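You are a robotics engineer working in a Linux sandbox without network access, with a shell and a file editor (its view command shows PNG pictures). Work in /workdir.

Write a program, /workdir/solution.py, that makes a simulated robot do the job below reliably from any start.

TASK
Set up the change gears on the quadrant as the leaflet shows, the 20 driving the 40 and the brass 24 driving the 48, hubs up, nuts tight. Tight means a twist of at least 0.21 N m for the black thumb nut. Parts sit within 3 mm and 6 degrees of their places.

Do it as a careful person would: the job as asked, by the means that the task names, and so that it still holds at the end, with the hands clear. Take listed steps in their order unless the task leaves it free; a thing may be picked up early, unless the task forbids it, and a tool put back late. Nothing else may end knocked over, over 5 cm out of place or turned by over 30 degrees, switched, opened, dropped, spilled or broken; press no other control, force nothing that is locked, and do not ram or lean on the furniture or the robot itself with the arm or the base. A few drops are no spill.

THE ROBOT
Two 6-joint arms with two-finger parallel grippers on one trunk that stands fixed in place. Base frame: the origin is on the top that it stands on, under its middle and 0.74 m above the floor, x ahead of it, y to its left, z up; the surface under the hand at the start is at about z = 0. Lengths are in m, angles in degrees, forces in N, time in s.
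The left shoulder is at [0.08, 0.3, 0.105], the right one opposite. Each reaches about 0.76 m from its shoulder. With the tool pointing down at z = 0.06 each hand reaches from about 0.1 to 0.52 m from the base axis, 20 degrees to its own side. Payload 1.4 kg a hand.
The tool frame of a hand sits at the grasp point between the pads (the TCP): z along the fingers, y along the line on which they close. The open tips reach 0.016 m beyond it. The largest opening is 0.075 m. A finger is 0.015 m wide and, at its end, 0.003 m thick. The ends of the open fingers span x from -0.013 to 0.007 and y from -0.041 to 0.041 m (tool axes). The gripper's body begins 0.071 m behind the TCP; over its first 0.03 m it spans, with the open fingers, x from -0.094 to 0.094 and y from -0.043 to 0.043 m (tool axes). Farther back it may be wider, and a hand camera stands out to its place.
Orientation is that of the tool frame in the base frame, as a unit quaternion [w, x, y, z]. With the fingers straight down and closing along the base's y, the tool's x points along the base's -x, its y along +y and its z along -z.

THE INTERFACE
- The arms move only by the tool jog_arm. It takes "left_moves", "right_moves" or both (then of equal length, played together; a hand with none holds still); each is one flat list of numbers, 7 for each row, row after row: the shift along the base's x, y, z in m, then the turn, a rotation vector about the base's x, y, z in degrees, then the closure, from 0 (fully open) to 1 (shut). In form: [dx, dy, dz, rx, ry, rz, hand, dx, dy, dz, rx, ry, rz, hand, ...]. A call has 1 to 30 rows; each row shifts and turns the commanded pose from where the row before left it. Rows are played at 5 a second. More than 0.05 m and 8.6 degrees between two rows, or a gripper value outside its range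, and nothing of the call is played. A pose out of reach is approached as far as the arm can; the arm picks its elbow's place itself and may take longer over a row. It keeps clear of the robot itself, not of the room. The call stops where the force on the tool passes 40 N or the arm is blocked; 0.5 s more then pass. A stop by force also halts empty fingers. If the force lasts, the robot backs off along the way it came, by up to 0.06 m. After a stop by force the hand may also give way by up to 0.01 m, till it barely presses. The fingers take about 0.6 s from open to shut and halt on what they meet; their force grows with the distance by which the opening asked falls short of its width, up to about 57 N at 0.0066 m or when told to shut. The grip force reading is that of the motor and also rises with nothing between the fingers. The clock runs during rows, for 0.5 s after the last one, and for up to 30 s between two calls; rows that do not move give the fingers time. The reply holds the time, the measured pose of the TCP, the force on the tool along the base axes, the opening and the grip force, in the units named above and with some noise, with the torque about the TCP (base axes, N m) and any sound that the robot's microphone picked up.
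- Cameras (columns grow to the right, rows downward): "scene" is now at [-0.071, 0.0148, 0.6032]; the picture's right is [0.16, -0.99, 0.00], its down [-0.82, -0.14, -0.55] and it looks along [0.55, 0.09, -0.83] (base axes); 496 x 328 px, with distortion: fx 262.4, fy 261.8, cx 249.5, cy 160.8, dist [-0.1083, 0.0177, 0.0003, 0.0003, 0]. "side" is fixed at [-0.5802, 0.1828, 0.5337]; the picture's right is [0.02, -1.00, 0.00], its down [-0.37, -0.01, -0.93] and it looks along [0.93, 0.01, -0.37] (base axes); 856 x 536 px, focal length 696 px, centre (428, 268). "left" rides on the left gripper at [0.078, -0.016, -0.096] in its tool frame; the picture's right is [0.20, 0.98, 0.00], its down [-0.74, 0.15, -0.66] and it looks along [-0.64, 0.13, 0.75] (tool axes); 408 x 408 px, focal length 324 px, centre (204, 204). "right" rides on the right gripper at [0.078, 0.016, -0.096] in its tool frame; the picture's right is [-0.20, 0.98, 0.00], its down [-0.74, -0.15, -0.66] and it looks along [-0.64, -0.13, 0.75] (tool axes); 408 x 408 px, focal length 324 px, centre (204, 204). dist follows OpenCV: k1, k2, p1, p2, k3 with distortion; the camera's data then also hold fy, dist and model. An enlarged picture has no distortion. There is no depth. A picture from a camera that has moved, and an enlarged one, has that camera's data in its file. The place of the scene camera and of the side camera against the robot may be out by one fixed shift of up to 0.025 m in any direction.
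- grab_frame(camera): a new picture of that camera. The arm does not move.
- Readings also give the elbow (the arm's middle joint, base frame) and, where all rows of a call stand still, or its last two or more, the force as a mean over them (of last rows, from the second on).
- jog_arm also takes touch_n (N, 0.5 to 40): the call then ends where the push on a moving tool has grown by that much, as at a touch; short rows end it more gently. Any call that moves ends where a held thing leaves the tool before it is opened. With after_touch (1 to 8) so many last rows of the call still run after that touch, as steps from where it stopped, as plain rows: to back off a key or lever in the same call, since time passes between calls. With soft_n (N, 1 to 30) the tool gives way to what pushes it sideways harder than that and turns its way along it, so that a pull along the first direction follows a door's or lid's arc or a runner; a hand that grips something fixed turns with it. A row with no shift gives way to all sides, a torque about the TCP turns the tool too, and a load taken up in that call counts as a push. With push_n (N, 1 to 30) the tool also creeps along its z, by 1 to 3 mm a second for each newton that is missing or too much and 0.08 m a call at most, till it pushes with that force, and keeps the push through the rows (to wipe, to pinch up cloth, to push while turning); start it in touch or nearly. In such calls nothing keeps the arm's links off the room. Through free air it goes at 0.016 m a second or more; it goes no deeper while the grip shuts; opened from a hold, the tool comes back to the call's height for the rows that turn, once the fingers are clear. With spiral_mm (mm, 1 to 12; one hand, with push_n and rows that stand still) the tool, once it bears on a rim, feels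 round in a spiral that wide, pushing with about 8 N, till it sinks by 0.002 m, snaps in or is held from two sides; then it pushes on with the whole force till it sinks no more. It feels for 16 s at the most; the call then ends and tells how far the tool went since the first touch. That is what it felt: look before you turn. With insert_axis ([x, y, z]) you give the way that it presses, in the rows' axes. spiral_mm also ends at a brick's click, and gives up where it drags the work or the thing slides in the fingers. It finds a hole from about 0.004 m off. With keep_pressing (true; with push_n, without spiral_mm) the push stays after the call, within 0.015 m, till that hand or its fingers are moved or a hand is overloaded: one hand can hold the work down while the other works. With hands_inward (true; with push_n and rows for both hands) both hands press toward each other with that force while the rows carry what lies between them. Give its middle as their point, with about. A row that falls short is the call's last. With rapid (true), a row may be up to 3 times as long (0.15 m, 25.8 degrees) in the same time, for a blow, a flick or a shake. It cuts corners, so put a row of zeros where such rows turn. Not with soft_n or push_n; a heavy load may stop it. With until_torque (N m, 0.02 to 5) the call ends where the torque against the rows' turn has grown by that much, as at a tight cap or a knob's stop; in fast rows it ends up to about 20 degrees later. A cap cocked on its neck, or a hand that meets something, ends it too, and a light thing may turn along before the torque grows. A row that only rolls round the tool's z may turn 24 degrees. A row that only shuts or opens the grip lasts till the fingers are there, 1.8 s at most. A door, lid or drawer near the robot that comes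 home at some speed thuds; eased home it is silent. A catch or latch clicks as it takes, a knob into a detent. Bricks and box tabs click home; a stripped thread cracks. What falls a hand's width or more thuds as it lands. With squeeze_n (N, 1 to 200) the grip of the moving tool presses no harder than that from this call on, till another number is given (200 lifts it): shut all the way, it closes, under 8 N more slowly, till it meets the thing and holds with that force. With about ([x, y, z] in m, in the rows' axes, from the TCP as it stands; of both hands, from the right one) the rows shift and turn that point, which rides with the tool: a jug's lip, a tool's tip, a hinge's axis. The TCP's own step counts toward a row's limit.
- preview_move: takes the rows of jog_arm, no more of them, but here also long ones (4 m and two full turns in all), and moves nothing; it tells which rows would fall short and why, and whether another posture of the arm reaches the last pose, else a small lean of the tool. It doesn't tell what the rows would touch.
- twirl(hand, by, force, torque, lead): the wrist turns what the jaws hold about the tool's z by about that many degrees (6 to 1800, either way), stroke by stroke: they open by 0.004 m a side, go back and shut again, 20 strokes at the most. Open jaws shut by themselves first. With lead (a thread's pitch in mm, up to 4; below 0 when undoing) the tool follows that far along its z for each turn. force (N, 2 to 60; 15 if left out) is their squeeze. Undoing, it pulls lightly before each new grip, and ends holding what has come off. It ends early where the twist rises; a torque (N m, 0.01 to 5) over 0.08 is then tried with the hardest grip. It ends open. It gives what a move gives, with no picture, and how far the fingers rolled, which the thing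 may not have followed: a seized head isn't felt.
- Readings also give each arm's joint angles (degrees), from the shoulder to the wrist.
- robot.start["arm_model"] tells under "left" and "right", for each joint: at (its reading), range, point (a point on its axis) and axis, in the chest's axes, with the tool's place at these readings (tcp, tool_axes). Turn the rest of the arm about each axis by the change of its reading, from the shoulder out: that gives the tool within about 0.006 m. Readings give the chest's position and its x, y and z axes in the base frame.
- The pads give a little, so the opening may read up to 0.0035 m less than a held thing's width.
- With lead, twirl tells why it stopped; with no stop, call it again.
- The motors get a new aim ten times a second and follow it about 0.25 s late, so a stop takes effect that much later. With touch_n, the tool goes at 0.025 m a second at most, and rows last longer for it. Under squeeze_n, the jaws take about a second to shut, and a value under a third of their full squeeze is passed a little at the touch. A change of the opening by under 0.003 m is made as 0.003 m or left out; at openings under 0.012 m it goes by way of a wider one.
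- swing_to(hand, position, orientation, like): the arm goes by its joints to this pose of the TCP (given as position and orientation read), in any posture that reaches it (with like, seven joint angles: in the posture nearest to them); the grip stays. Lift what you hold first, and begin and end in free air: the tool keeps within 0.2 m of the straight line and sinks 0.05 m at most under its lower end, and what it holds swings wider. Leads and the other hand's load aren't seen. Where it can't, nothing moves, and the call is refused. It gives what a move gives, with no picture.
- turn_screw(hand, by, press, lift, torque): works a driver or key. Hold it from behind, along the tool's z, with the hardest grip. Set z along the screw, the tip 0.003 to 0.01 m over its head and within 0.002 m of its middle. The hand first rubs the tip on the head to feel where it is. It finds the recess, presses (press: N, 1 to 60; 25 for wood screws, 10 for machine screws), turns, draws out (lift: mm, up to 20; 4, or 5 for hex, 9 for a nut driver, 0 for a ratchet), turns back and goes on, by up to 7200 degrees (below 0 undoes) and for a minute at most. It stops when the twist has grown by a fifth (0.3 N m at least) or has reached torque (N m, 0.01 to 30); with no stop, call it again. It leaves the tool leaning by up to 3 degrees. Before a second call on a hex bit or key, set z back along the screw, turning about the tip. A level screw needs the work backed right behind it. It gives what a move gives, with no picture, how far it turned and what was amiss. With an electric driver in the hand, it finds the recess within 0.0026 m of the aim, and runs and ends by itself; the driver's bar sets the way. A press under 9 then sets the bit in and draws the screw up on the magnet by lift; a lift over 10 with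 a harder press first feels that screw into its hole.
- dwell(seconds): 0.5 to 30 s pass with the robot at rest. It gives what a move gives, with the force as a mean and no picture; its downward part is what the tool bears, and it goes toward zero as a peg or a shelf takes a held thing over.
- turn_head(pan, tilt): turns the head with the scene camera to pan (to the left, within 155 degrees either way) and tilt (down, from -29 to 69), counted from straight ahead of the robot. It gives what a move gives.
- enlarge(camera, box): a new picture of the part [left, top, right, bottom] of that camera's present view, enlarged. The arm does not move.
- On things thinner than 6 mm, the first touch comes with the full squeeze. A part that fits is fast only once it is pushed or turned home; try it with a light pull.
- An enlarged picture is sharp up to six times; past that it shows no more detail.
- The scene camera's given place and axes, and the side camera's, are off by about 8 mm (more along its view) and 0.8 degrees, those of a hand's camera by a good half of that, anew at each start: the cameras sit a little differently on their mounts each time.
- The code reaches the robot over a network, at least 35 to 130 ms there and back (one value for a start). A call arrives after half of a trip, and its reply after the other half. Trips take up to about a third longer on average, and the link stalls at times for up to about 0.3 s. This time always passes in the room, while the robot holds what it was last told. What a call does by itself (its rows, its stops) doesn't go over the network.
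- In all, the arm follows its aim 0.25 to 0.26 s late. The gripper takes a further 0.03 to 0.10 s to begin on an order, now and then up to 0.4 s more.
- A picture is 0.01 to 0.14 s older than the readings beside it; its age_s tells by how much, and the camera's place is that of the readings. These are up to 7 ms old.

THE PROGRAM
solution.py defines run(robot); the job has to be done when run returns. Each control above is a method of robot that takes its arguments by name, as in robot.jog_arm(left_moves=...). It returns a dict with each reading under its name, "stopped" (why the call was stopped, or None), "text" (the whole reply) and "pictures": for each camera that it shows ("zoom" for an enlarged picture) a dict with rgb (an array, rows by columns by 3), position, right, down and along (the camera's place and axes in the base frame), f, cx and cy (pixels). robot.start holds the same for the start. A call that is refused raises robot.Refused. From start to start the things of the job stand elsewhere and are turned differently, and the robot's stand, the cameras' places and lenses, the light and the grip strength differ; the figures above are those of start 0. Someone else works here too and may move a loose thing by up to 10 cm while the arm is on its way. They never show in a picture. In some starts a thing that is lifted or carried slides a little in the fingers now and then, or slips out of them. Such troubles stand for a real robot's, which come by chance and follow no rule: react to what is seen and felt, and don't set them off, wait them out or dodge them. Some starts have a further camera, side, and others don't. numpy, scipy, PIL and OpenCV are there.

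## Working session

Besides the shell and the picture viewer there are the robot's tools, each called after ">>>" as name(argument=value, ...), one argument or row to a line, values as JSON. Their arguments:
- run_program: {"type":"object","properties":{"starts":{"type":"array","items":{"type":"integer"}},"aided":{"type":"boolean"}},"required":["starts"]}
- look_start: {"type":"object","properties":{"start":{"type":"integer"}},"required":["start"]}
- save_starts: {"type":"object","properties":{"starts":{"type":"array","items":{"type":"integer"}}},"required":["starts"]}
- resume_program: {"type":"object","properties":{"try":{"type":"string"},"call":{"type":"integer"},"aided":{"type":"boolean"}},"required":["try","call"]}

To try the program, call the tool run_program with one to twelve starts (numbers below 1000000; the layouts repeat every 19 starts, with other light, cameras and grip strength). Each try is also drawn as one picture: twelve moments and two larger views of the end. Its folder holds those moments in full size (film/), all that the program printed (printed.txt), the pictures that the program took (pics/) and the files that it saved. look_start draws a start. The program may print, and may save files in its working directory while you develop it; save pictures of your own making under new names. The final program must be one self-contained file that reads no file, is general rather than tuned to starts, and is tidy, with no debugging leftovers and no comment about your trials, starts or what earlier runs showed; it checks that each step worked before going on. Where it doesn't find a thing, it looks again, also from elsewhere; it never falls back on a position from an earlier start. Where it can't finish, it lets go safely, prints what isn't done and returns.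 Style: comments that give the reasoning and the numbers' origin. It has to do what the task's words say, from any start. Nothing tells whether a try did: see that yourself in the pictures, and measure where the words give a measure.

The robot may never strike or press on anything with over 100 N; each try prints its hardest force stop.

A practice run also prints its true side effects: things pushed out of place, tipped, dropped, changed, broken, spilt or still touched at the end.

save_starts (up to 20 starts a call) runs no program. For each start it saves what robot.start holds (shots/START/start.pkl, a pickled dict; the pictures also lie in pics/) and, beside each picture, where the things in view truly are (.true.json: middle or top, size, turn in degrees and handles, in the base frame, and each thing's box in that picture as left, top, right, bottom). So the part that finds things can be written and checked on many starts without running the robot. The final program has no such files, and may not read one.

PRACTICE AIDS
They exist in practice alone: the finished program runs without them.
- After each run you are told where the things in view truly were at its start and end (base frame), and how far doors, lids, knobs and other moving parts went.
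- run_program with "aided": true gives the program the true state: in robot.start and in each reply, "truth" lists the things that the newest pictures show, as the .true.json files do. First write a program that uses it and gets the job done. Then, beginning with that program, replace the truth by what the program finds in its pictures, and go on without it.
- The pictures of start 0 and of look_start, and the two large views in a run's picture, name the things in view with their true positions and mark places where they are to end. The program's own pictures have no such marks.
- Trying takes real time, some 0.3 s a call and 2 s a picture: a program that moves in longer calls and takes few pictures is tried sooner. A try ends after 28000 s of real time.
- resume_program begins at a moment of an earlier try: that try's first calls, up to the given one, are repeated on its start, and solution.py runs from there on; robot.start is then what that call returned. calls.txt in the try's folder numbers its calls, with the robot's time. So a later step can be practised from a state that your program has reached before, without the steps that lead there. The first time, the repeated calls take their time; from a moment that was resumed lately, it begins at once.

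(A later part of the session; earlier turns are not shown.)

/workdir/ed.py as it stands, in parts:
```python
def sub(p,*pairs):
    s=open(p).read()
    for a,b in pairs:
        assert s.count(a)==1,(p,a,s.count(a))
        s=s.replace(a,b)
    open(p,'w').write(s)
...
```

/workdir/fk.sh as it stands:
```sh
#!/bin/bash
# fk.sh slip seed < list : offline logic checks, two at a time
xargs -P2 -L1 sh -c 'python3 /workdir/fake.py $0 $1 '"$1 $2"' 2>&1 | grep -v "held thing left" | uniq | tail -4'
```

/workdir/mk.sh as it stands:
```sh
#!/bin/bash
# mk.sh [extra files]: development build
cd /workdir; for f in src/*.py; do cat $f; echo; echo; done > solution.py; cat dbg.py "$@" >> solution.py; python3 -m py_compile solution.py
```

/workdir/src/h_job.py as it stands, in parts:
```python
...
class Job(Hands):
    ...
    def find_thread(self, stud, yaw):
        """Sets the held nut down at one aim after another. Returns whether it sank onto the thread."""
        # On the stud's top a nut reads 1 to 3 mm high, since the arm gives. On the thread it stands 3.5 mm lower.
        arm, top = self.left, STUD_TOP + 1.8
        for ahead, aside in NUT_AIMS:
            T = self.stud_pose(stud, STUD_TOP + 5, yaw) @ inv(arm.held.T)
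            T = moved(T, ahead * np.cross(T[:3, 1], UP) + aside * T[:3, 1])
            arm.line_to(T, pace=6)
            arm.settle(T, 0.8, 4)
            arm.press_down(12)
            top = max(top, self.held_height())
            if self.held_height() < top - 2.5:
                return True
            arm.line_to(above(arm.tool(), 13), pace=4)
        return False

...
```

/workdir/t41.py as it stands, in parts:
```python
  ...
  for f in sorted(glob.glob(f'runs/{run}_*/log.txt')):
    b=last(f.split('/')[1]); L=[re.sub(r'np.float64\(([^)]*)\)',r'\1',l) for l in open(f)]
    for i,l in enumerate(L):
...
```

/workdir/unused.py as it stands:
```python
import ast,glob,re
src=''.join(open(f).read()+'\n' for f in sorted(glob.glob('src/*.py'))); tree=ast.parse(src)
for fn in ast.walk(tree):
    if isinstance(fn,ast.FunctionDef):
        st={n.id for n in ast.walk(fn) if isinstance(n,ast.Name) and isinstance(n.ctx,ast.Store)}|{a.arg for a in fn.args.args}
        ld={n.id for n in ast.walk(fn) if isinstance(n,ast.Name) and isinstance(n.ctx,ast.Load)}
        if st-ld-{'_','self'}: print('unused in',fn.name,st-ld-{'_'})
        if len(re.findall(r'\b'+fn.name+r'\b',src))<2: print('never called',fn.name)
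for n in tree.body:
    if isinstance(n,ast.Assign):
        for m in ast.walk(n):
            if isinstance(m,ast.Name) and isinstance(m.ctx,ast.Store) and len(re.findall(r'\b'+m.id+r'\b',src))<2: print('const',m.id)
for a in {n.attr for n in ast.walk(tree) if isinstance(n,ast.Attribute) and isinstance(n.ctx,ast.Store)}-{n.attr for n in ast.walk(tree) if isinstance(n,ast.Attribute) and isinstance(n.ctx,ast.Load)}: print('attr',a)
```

```bash
cd /workdir; cat src/f_bench.py; grep -n "nut\|NUT" fake.py | head -30
```

```text
# ---------------------------------------------------------------------------
# The bench: what stands where, and how the arms get about
# ---------------------------------------------------------------------------

STOCK = {GEAR_48: 1, GEAR_40: 1, GEAR_32: 1, GEAR_24: 1, GEAR_20: 1, BUSH: 3, SPACER: 2, NUT: 3, WASHER: 3}
PARKED = {"left": np.radians([85, 0, 80, 80, 0, 0]), "right": np.radians([8, -18, 90, 80, 0, 0])}
# The share of the assembly's edges that a true fit bears out: 0.7 when bare, down to 0.3 with all gears on.
ASSEMBLY_SHARE = 0.27
HEAD_TURNS = [(12, 57), (-25, 62), (45, 57)]  # pan, tilt; the first takes in the whole bench


def given_pose(picture):
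    axes = np.array([picture["right"], picture["down"], picture["along"]])
    return pose(Rotation.from_matrix(axes.T).as_matrix(), 1000 * np.array(picture["position"]))


def around(thing, margin):
    points = np.vstack(thing.hulls())
    return np.vstack([points + margin * step for step in (*np.eye(3), *-np.eye(3))])


class Bench:
    """The world's frame is the base frame as the head sees it, set so that the quadrant stands upright."""

    def __init__(self, robot):
        self.robot = robot
        self.left, self.right = Arm(robot, "left"), Arm(robot, "right")
        self.quadrant = self.table = self.strip = None
        self.head_error = np.eye(4)
        self.furniture, self.loose = [], []
        self.drops = []  # the parts that have fallen, each where it was last
        self.doubted = []  # where a fallen part seemed to lie, but no hand could get at it
        self.stacks = {stud: [] for stud in STUDS}

    def assembly(self):
        return quadrant_things(self.quadrant) + [part for stack in self.stacks.values() for part in stack]

    def robot_things(self, arms):
        """The mast, the arms' feet, and the given arms as posts. The left arm only counts when it is parked."""
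        shift = self.left.errors[6:9] * (1, 1, 0)
        things = [Thing(MAST, upright(shift))] + [Thing(ARM_FOOT, upright(shift + (60, y, 0))) for y in (-300, 300)]
        for arm in arms:
            balls = arm.balls(PARKED["left"] if arm is self.left else arm.q, arm.opening)
            slabs = [(upright((x, y, 0)), 0, 0, r, z - r, z + r) for x, y, z, r in balls if r > 8]
            things.append(Thing(Shape("arm", slabs=slabs), np.eye(4)))
        return things

    def movables(self):
        return self.loose + [self.strip] * bool(self.strip)

    def obstacles(self, arm, without=(), also=(), floor=-np.inf):
        things = self.assembly() + self.furniture + self.movables() + list(also)
        things += self.robot_things([self.right if arm is self.left else self.left])
        return Obstacles([thing for thing in things if thing not in without], floor)

    def on_table(self, place, margin=0.0):
        return cv2.pointPolygonTest(self.table, (float(place[0]), float(place[1])), True) > margin

    def believable(self, thing):
        return sum(apart(thing.middle, place) < 20 for place in self.doubted) < 2

    # -- travelling ---------------------------------------------------------

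    def ways_to(self, arm, T, margin):
        """The postures of ways to T: first those that keep the margin, then those that keep half of it."""
        obstacles = self.obstacles(arm, also=[Thing(LAYER, np.eye(4))])

        def gaps(q):
            return obstacles.gaps(arm.balls(q, arm.opening, arm.held))

        def raised(q, angle):
            return q - np.radians([0, angle, 0, 0, 0, 0])

        def tucked(q):
            return np.r_[q[0], np.radians([-12, 80, 80, 0]), q[5]]

        start, goal = arm.q, arm.posture(T)
        # What an end of the way is close to may stay that close.
        wanted = np.minimum(margin, np.minimum(gaps(start), gaps(goal)) - 1)
        ways = [[], [raised(start, 6), raised(goal, 6)], [raised(start, 14), raised(goal, 14)]]
        ways += [[raised(start, a), *map(tucked, middle), raised(goal, b)]
                 for middle in ([start, goal], [(start + goal) / 2], [start], [goal])
                 for a, b in ((8, 8), (0, 8), (8, 0), (0, 0))]
        narrow = []
        for way in ways:
            path = [start, *way, goal]
            spare = min((gaps(a + (b - a) * t) - wanted).min() for a, b in zip(path, path[1:])
                        for t in np.linspace(0, 1, 2 + int(np.abs(b - a).max() / (2 * DEG))))
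            if spare >= 0:
                yield path[1:]
            elif spare > -margin / 2:
                narrow.append((spare, path[1:]))
        yield from (way for _, way in sorted(narrow, key=lambda pair: -pair[0]))

    def reach(self, arm, T, margin=14.0):
        """Takes the tool to T if there is a way. Returns whether there was."""
        if apart(T[:3, 3], arm.tool()[:3, 3]) > 130:
            arm.trim = np.eye(4)
        for way in self.ways_to(arm, T, margin):
            if not arm.guarded(way):
                arm.follow(way)
                return True
        return False

    def travel(self, arm, T):
        if not self.reach(arm, T):
            raise Trouble(f"the {arm.side} arm has no clear way")

    def park(self, arm):
        """The left arm leaves the head's view. The right one only draws in, as a wall may be beside it."""
        self.travel(arm, arm.tool(PARKED[arm.side]))

    # -- the view from the head ---------------------------------------------

    def head_view(self, pan, tilt):
        self.robot.turn_head(pan=pan, tilt=tilt)
        h, w = self.robot.start["pictures"]["scene"]["rgb"].shape[:2]
        boxes = [(0, 0, w, h)] + [(x, y, x + 0.3 * w, y + 0.3 * h)
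                                  for y in np.linspace(0, 0.7 * h, 4) for x in np.linspace(0, 0.7 * w, 4)]
        whole, *tiles = [enlarged(self.robot, "scene", box) for box in boxes]
        return View(stitch(whole, tiles, 3.2), self.head_error @ given_pose(whole))

    def get_bearings(self):
        """Finds the quadrant, the leaflet, the walls and the parts."""
        # Nothing is known yet, so the left hand rises before it swings aside.
        risen = self.left.q - np.radians([0, 14, 0, 0, 0, 0])
        self.left.follow([risen, np.r_[risen[0], PARKED["left"][1:]], PARKED["left"]])
        for pan, tilt in HEAD_TURNS:
            view = self.head_view(pan, tilt)
            fit = find_quadrant(view)
            if fit and fit.share > 0.4:
                break
        else:
            raise Trouble("the quadrant was not found")
        self.quadrant = upright((*fit.T[:2, 3], COLLAR_Z), yaw_of(fit.T))
        self.head_error = self.quadrant @ inv(fit.T)
        view.T = self.head_error @ view.T
        self.table = find_table(view)
        self.furniture = find_leaflet(view)
        # A wall may rise behind any long edge of the cloth on the far side.
        for a, b in zip(self.table, np.roll(self.table, -1, 0)):
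            outwards = np.arctan2(a[0] - b[0], b[1] - a[1])
            if apart(a, b) > 150 and abs(outwards) < 70 * DEG:
                self.furniture.append(Thing(WALL, upright((*a, 0), outwards)))
        self.take_stock(view)

    def take_stock(self, view, afresh=True):
        """Enters the loose things in view; if afresh, in place of those known so far."""
        solid = self.assembly() + self.robot_things([self.left, self.right] if afresh else [])
        for thing in solid + [thing for thing in self.furniture if thing.shape is LEAFLET]:
            view.cover(thing.hulls())

        def on_cloth(place, give):
            return self.on_table(place, 15 - give) and place[0] < 850

        def on_strip(place, give):
            return self.strip and (np.abs(apply(inv(self.strip.T), place)[:2]) < np.array([60, 10]) + give).all()

        earlier = [thing for thing in self.loose if thing.shape in STOCK]
        if afresh:
            self.loose = []
            self.strip = find_strip(view, on_cloth) or self.strip
        found = [(score + 1, thing) for score, thing in sightings(view, WASHER, on_strip, PEG_SEAT) if score > 0.6]
        for shape in STOCK:
            found += [pair for pair in sightings(view, shape, on_cloth) if pair[0] > 0.55 and shade_fits(view, pair[1])]
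        for _, thing in found:
            # An outline does not tell for sure whether a dropped part has landed upright.
            thing.fallen = (any(drop.shape is thing.shape for drop in self.drops)
                            and all(known.fallen or apart(thing.place, known.place) > 20 for known in earlier))
            thing.surveyed = afresh and not thing.fallen
        found = [thing for _, thing in sorted(found, key=lambda pair: -pair[0])
                 if self.believable(thing) and (thing.place[2] > 0 or not on_strip(thing.place, 15))]
        in_use = self.assembly() + [arm.held for arm in (self.left, self.right) if arm.held]
        # A part that this view does not show is taken to be where it was.
        for thing in found + earlier:
            gaps = [apart(thing.place, known.place) - thing.shape.radius - known.shape.radius for known in self.loose]
            count = sum(known.shape is thing.shape for known in self.loose + in_use)
            if count < STOCK[thing.shape] and min(gaps, default=0) > -6:
                self.loose.append(thing)

    # -- the view from the hands --------------------------------------------

    def viewpoints(self, arm, point, distance, turns, pitches, margin):
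        """Clear tool poses from which the camera sees the point from that distance, past the fingers."""
        # That is 30 degrees from the fingers' direction, in the upper half of the picture.
        spot = arm.mount()[:3, 3] * (1, 0.3, 1) + distance * np.array([-np.sin(30 * DEG), 0, np.cos(30 * DEG)])
        obstacles = self.obstacles(arm, also=[Thing(LAYER, np.eye(4))])
        for turn, pitch in itertools.product(turns, pitches):
            R = hand_axes(arm.heading(point) + turn, pitch * DEG)
            q = arm.posture(pose(R, point - R @ spot))
            if joint_margin(q) > 4 * DEG and obstacles.gaps(arm.balls(q, arm.opening)).min() > margin:
                yield arm.tool(q)

    def sight_assembly(self, arm, shift_doubt, turn_doubt, stud="B", hidden=(), without=None):
        """Fits the quadrant and its parts in the hand's view. Returns the view, the stud's frame and the fit."""
        things = [thing for thing in self.assembly() if thing is not without]
        view = arm.look(np.vstack([around(thing, 6 + 2 * shift_doubt) for thing in things[1:]]))
        for thing in hidden:
            view.cover(thing.hulls())
        T = self.quadrant @ upright(STUDS[stud])
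        return view, T, locate(view, things, T, np.repeat([shift_doubt, turn_doubt], 3))

    def calibrate(self, arm):
        """Learns where the hand truly is, from views of the quadrant in very different postures."""
        middle = self.quadrant[:3, 3] + 20 * UP
        arm.set_fingers(FULL_OPENING)
        good = 0
        for turn, pitches in ((0, (25, 35, 45, 55, 65)), (-35, (25, 40, 55)), (-80, (15, 30)), (-45, (55, 45, 65)),
                              (0, (55, 65, 45)), (45, (55, 45, 65)), (80, (15, 30)), (35, (15, 25, 40))):
            # Until the first views are in, the hand may be some centimetres from where it is thought to be.
            margin, *doubts = (35, 25, 2.5 * DEG) if good == 0 else (30, 10, 1.5 * DEG) if good < 3 else (20, 6, DEG)
            if not any(self.reach(arm, post, margin) for distance in (270, 310, 360)
                       for post in self.viewpoints(arm, middle, distance, [turn * DEG], pitches, margin)):
                continue
            arm.study_fingers()
            view, T, fit = self.sight_assembly(arm, *doubts)
            if fit.share > ASSEMBLY_SHARE:
                arm.learn(T, view, fit)
                good += 1
        if good < 2:
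            raise Trouble(f"the {arm.side} hand's camera did not find the quadrant")
        arm.calibrated = True
        if arm is self.left:  # both arms stand on the same base, so they share the error in its place
            self.right.errors = self.right.expected_errors = np.r_[np.zeros(6), arm.errors[6:9], np.zeros(6)]
28:            if a.held and a.held.shape is NUT:
40:        tilt=random.choice([0,95,95] if p.shape is BUSH else [0,90] if p.shape is SPACER else [0,90,180] if p.shape is NUT else [0,180] if p.shape in(GEAR_20,GEAR_24) else [0])
```

```bash
cd /workdir; awk 'length>120{print FILENAME": "FNR}' src/*.py; python3 unused.py; ./mk.sh; time (sed -n '2p;15p' my/firsts.txt | ./fk.sh 0.015 3 2>&1 | tail -12 | cut -c1-200); tail -30 dbg.py | cut -c1-220
```

```text
never called run
  File "<string>", line 2282, in recover
  File "<string>", line 1542, in search_bench
  File "<string>", line 2476, in search_at
_Limit: time limit of the test
Trouble: the nut does not take the thread of stud A
FAILED all attempts at one step failed
020_start136 done 12 t 4245 calls 2030 relays 12 right 3 drags 0 limits 0 drops 13 troubles 17
    log('PRINT',*a); _print(*a); e=_sys.exc_info()[1]
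    if e is not None and not isinstance(e,Trouble): log(_tb.format_exc())
_run=run
def run(robot):
    robot=_Robot(robot)
    try:
        if not STATE: return _run(robot)
        b=restore(robot,STATE)
        for shape,stud in STEPS[b.done:]:
            b.insist(b.step,shape,stud,[x for x in STEPS[:b.done] if x[1]==stud].__len__()); b.done+=1
        b.withdraw()
    except BaseException: log(_tb.format_exc()); _print(_tb.format_exc()[-200:])
_so=Arm.shut_on
def shut_on(s,w,q):
    r=_so(s,w,q)
    if not r: log('SHUT',w,s.opening,s.reply[s.side+'_finger_force'],_r(s.tool()[:3,3]),s.reply[s.side+'_ft_force'])
    return r
Arm.shut_on=shut_on
_rec=Job.recover
def recover(s):
    if s.left.reply['time_s']>LIMIT: raise _Limit('time limit of the test')
    _rec(s)
Job.recover=recover
_sa=Job.search_at
def search_at(s,spots,*a):
    for spot in spots:
        if s.left.reply['time_s']>LIMIT: raise _Limit('time limit of the test')
        _sa(s,[spot],*a)
Job.search_at=search_at
LIMIT=4000
real	2m12.080s
user	3m59.737s
sys	0m0.340s
```

```bash
cd /workdir; sed -n 1,75p fake.py | cut -c1-240; cat fk.sh
```

```text
"""Kinematic stand-in for the robot: checks the program's logic from a saved state, without pictures."""
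import sys,os,random
D='/tmp/fake/'+'_'.join(sys.argv[1:]); os.makedirs(D,exist_ok=True); run_,call=sys.argv[1],int(sys.argv[2]); slip=float(sys.argv[3]) if len(sys.argv)>3 else 0
text=open(f'/workdir/runs/{run_}/state_{call:04d}.b64').read(); code=open('/workdir/solution.py').read(); os.chdir(D); exec(code); random.seed(int(sys.argv[4]) if len(sys.argv)>4 else 0)
class Fake:
    class Refused(Exception): pass
    start=None; t=0; turns=0
    def reply(s,stopped=None):
        r=dict(stopped=stopped,time_s=round(s.t),text='')
        for a in (b.left,b.right):
            T=s.T[a.side]; x,y,z,w=Rotation.from_matrix(T[:3,:3]).as_quat()
            r.update({a.side+'_position':(T[:3,3]+a.origin)/1000,a.side+'_orientation':[w,x,y,z],a.side+'_opening':s.op[a.side]/1000,a.side+'_ft_force':[0,0,0],a.side+'_finger_force':0,a.side+'_wrist_torque':[0,0,0.45 if s.turns>6 else .04]
        return r
    def jog_arm(s,left_moves=None,right_moves=None,rapid=False,until_torque=None,squeeze_n=None):
        a=b.left if left_moves else b.right; rows=np.reshape(left_moves or right_moves,(-1,7)); k=3 if rapid else 1; stopped=None
        assert len(rows)<=30,len(rows); s.t+=.2*len(rows)+.6
        for r in rows:
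            if np.linalg.norm(r[:3])>.05*k or np.linalg.norm(r[3:6])>8.6*k: raise AssertionError(('row too long',r))
            s.T[a.side]=moved(s.T[a.side],r[:3]*1000,r[3:6]*DEG)
            if joint_margin(joints(s.T[a.side]))<-1*DEG: log('FAKE joint limit',_r(joints(s.T[a.side])/DEG,0))
        s.op[a.side]=75*(1-rows[-1,6]); W=a.tool(joints(s.T[a.side]))
        if until_torque:
            s.turns+=.5
            if s.turns>6: stopped='torque'
        if rows[-1,6]==1:
            near=[t for t in b.loose+b.assembly()[4:] if apart(t.middle,W[:3,3])<20 and -2<apply(W,(0,0,TIP_Z))[2]-t.bottom<2*(t.middle[2]-t.bottom)]
            s.op[a.side]=a.width if a.held and not s.lost else near[-1].width if near and not a.held else 0
            if a.held and a.held.shape is NUT:
                h=(W@a.held.T)[2,3]-COLLAR_Z; on=min(apart(W[:3,3],b.stud_pose(x,0,0)[:3,3]) for x in STUDS)<12
                s.caught=s.caught or on and h<66 and np.abs(rows[:,5]).sum()>80
                if on and (h<57.5 or s.caught): s.T[a.side][2,3]+=57.5-h; s.turns=0
            if a.held and not s.lost and random.random()<slip:
                s.lost=True; p=a.in_hand(); s.op[a.side]=0; stopped='the held thing left the tool'; s.dropped=landed(p)
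        if not a.held: s.lost=s.caught=False
        return s.reply(stopped)
    def preview_move(s,**k): return dict(text='')
    def dwell(s,seconds): return s.reply()
def landed(p):
    for k in range(999):
        tilt=random.choice([0,95,95] if p.shape is BUSH else [0,90] if p.shape is SPACER else [0,90,180] if p.shape is NUT else [0,180] if p.shape in(GEAR_20,GEAR_24) else [0])
        t=Thing(p.shape,upright(p.place*(1,1,0)+np.r_[random.gauss(0,40+k),random.gauss(0,40+k),0],random.uniform(-3,3))@resting(p.shape,(0,tilt*DEG,0))); t.fallen=True
        S=t.solids()[0]
        if b.obstacles(b.left).gaps(np.array([[*t.middle[:2],0,S[3]]])).min()>0 and b.on_table(t.place,30): log('LANDED',p.shape.name,_r(t.middle,0),tilt); return t
fake=Fake(); robot=_Robot(fake); b=restore(robot,text); fake.lost=fake.caught=False; fake.dropped=None
b.done=sum(map(len,b.stacks.values())); b.idle_twists=[]
fake.T={a.side:links(a.q)[3] for a in (b.left,b.right)}; fake.op={a.side:a.opening for a in (b.left,b.right)}
def _pic(arm): return robot.start['pictures'][arm.side]
Arm.look=lambda s,points=None: View(_pic(s),s.tool()@s.mount())
Arm.study_fingers=lambda s: None
class F_:
    def __init__(s,T): s.T=s.seeming=T.copy(); s.share=.6; s.covariance=np.diag([.1]*3+[1e-5]*3)
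def locate(view,things,T,*a): return F_(T)
def key_yaw(view,thing,others=(),**k):
    for t in b.loose:
        if apart(t.place,thing.place)<3 and not t.turned: return random.uniform(-3,3) if random.random()<.7 else None
    return yaw_of(thing.T)
def sightings(view,shape,wanted,z=0,yaws=0,tilt=0): return [(1,t) for t in b.loose if t.shape is shape and wanted(t.place,0)]
def take_stock(s,view,afresh=True):
    if fake.dropped: s.loose.append(fake.dropped); fake.dropped=None
def measure_fallen(s,arm,part,wanted,guesses=()):
    if part not in s.loose: return False
    part.turned=False
    if not part.toppled: part.fallen=False
    return True
Job.measure_fallen=measure_fallen
Bench.take_stock=take_stock; Bench.head_view=lambda s,*a: s.left.look()
checkpoint=lambda b: None
try:
    for shape,stud in STEPS[b.done:]:
        b.insist(b.step,shape,stud,len(b.stacks[stud])); b.done+=1
    b.withdraw()
except Trouble as e: _print('FAILED',e)
L=open('log.txt').read(); _print(run_,'done',b.done,'t',round(fake.t),'calls',_CALLS[0],'relays',L.count('relay ('),'right',L.count("relay ('right"),'drags',L.count('drag ->'),'limits',L.count('FAKE'),'drops',L.count('LANDED'),'troubles',L.
#!/bin/bash
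# fk.sh slip seed < list : offline logic checks, two at a time
xargs -P2 -L1 sh -c 'python3 /workdir/fake.py $0 $1 '"$1 $2"' 2>&1 | grep -v "held thing left" | uniq | tail -4'
```

```bash
cd /workdir; ls -t /tmp/fake | head -2; d=/tmp/fake/$(ls -t /tmp/fake | grep 136 | head -1); grep -n -A14 "start_nut A" $d/log.txt | sed 's/np.float64//g' | cut -c1-170 | grep -v " v[0-9]" | head -40
```

```text
022_start154_41_0.015_4
020_start143_40_0.015_4
```

```bash
cd /workdir; d=/tmp/fake/$(ls /tmp/fake | grep 136 | grep '0.015_3$' | head -1); echo $d; grep -n -A14 "start_nut A" $d/log.txt | sed 's/np.float64//g' | cut -c1-170 | grep -v " v[0-9]" | head -40
```

```text
/tmp/fake/020_start136_41_0.015_3
275:[812] start_nut A
276-[815] take_aim -> ([0.0, 0.0, 0.0, 0.0, 0.0, 0.0], 'q', [-8.0, 25.0, 71.0, 79.0, -7.0, -89.0])
277-[821] press_down -> ('depth 12.0 left 10.9', [455.3, 250.1, 99.5], [0, 0, 0])
278-[828] press_down -> ('depth 12.0 left 10.9', [455.1, 248.3, 99.5], [0, 0, 0])
279-[835] press_down -> ('depth 12.0 left 10.9', [455.5, 251.8, 99.5], [0, 0, 0])
280-[842] press_down -> ('depth 12.0 left 10.9', [457.1, 249.9, 99.5], [0, 0, 0])
281-[849] press_down -> ('depth 12.0 left 11.0', [453.5, 250.2, 99.6], [0, 0, 0])
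282-[853] take_aim -> ([0.0, 0.0, 0.0, 0.0, 0.0, 0.0], 'q', [-8.0, 25.0, 71.0, 79.0, -7.0, -89.0])
283-[859] press_down -> ('depth 12.0 left 10.9', [455.3, 250.1, 99.5], [0, 0, 0])
284-[866] press_down -> ('depth 12.0 left 10.9', [455.1, 248.3, 99.5], [0, 0, 0])
285-[873] press_down -> ('depth 12.0 left 10.9', [455.5, 251.8, 99.5], [0, 0, 0])
286-[880] press_down -> ('depth 12.0 left 10.9', [457.1, 249.9, 99.5], [0, 0, 0])
287-[887] press_down -> ('depth 12.0 left 11.0', [453.5, 250.2, 99.6], [0, 0, 0])
288-[891] take_aim -> ([0.0, 0.0, 0.0, 0.0, 0.0, 0.0], 'q', [-8.0, 25.0, 71.0, 79.0, -7.0, -89.0])
289-[897] press_down -> ('depth 12.0 left 10.9', [455.3, 250.1, 99.5], [0, 0, 0])
--
307:[960] start_nut A
308-[963] take_aim -> ([0.0, 0.0, 0.0, 0.0, 0.0, 0.0], 'q', [-8.0, 25.0, 71.0, 79.0, -7.0, -89.0])
309-[969] press_down -> ('depth 12.0 left 10.9', [455.3, 250.1, 99.5], [0, 0, 0])
310-[976] press_down -> ('depth 12.0 left 10.9', [455.1, 248.3, 99.5], [0, 0, 0])
311-[983] press_down -> ('depth 12.0 left 10.9', [455.5, 251.8, 99.5], [0, 0, 0])
312-[990] press_down -> ('depth 12.0 left 10.9', [457.1, 249.9, 99.5], [0, 0, 0])
313-[997] press_down -> ('depth 12.0 left 11.0', [453.5, 250.2, 99.6], [0, 0, 0])
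314-[1001] take_aim -> ([0.0, 0.0, 0.0, 0.0, 0.0, 0.0], 'q', [-8.0, 25.0, 71.0, 79.0, -7.0, -89.0])
315-[1007] press_down -> ('depth 12.0 left 10.9', [455.3, 250.1, 99.5], [0, 0, 0])
316-[1014] press_down -> ('depth 12.0 left 10.9', [455.1, 248.3, 99.5], [0, 0, 0])
317-[1021] press_down -> ('depth 12.0 left 10.9', [455.5, 251.8, 99.5], [0, 0, 0])
318-[1028] press_down -> ('depth 12.0 left 10.9', [457.1, 249.9, 99.5], [0, 0, 0])
319-[1035] press_down -> ('depth 12.0 left 11.0', [453.5, 250.2, 99.6], [0, 0, 0])
320-[1039] take_aim -> ([0.0, 0.0, 0.0, 0.0, 0.0, 0.0], 'q', [-8.0, 25.0, 71.0, 79.0, -7.0, -89.0])
321-[1045] press_down -> ('depth 12.0 left 10.9', [455.3, 250.1, 99.5], [0, 0, 0])
--
339:[1109] start_nut A
340-[1110] PREVIEW 151 0 
341-[1112] take_aim -> ([0.0, 0.0, 0.0, 0.0, 0.0, 0.0], 'q', [-8.0, 25.0, 71.0, 79.0, -7.0, -89.0])
342-[1118] press_down -> ('depth 12.0 left 10.9', [455.3, 250.1, 99.5], [0, 0, 0])
343-[1125] press_down -> ('depth 12.0 left 10.9', [455.1, 248.3, 99.5], [0, 0, 0])
344-[1132] press_down -> ('depth 12.0 left 10.9', [455.5, 251.8, 99.5], [0, 0, 0])
345-[1139] press_down -> ('depth 12.0 left 10.9', [457.1, 249.9, 99.5], [0, 0, 0])
346-[1146] press_down -> ('depth 12.0 left 11.0', [453.5, 250.2, 99.6], [0, 0, 0])
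```

```bash
cd /workdir; grep -n "STUD_TOP =\|COLLAR_Z =\|SHOULDER_Z\b.*=\|STUD_TOP," src/*.py | head; d=/tmp/fake/020_start136_41_0.015_3; sed -n 255,276p $d/log.txt | sed 's/np.float64//g' | cut -c1-200
```

```text
src/b_shapes.py:105:SHOULDER_Z, STUD_TOP = 44.0, 60.6
src/b_shapes.py:111:COLLAR_Z = 35.0  # above the table
src/h_job.py:181:        for heights in ([part.place[2] - COLLAR_Z], np.arange(seat, STUD_TOP, 10)):
src/h_job.py:295:        for level in [STUD_TOP] if shape is WASHER else [STUD_TOP, SHOULDER_Z]:
[764] mount ('washer', 'B')
[767] take_aim -> ([0.0, 0.0, 0.0, 0.0, 0.0, 0.0], 'q', [-15.0, 16.0, 85.0, 68.0, -4.0, -35.0])
[773] press_down -> ('depth 22.6 left -1.5', [403.5, 220.4, 76.5], [0, 0, 0])
[775] mount -> done
[778] inspect -> ('B', (0.0), [(-133.1), (-132.8), (-133.1), (30.0)])
[778] ===== washer C t 1647
[778] plan -> ('washer', [251.0, 25.0, 20.0], 0, False, 'left', 'direct', True, 'q', [-60.0, 19.0, 101.0, 47.0, 1.0, -1.0], 'pitch', 8, 'lean', 8)
[782] examine -> ('trim', [0.0, 0.0, 0.0])
[782] plan -> ('washer', [251.0, 25.0, 20.0], 0, False, 'left', 'direct', True, 'q', [-60.0, 19.0, 101.0, 47.0, 1.0, -1.0], 'pitch', 8, 'lean', 8)
[789] take -> ('opening', 28.0, 'held', [-0.8, 0.0, 14.2], 'tilt', (8.0))
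[789] mount ('washer', 'C')
[791] take_aim -> ([0.0, 0.0, 0.0, 0.0, 0.0, 0.0], 'q', [-29.0, 14.0, 88.0, 65.0, 1.0, -1.0])
[797] press_down -> ('depth 22.6 left -1.5', [365.2, 158.9, 76.5], [0, 0, 0])
[799] mount -> done
[802] inspect -> ('C', (0.0), [(-144.8), (-144.8), (-142.6), (30.0)])
[802] ===== nut A t 1694
[802] plan -> ('nut', [333.0, 294.0, 0.0], 0, False, 'left', 'direct', True, 'q', [-5.0, 3.0, 124.0, 40.0, -1.0, -11.0], 'pitch', 8, 'lean', 8)
[805] examine -> ('trim', [0.0, 0.0, 0.0])
[805] plan -> ('nut', [333.0, 294.0, 0.0], 0, False, 'left', 'direct', True, 'q', [-5.0, 3.0, 124.0, 40.0, -1.0, -11.0], 'pitch', 8, 'lean', 8)
[812] take -> ('opening', 28.0, 'held', [-1.4, 0.0, 20.1], 'tilt', (8.0))
[812] start_nut A
[815] take_aim -> ([0.0, 0.0, 0.0, 0.0, 0.0, 0.0], 'q', [-8.0, 25.0, 71.0, 79.0, -7.0, -89.0])
```

```bash
cd /workdir; python3 - <<'EOF'
from ed import *
sub('fake.py',("if on and (h<57.5 or s.caught): s.T[a.side][2,3]+=57.5-h; s.turns=0",
"""if on and (h<57.5+s.push or s.caught): s.T[a.side][2,3]+=57.5-h; s.turns=0; s.push+=57.5-h
                else: s.push=0"""),("start=None; t=0; turns=0","start=None; t=0; turns=0; push=0"))
sub('src/h_job.py',("# On the stud's top a nut reads 1 to 3 mm high, since the arm gives. On the thread it stands 3.5 mm lower.",
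"# A nut that bears on the stud's top reads up to 3 mm high. On the thread it stands 3.5 mm lower."))
EOF
./mk.sh; time (sed -n '2p;15p' my/firsts.txt | ./fk.sh 0.015 3 2>&1 | tail -8 | cut -c1-200)
```

```text
022_start154 done 15 t 2362 calls 1063 relays 8 right 1 drags 1 limits 0 drops 3 troubles 3
020_start136 done 15 t 2500 calls 1125 relays 8 right 2 drags 0 limits 0 drops 4 troubles 4
real	1m31.852s
user	2m53.537s
sys	0m0.176s
```

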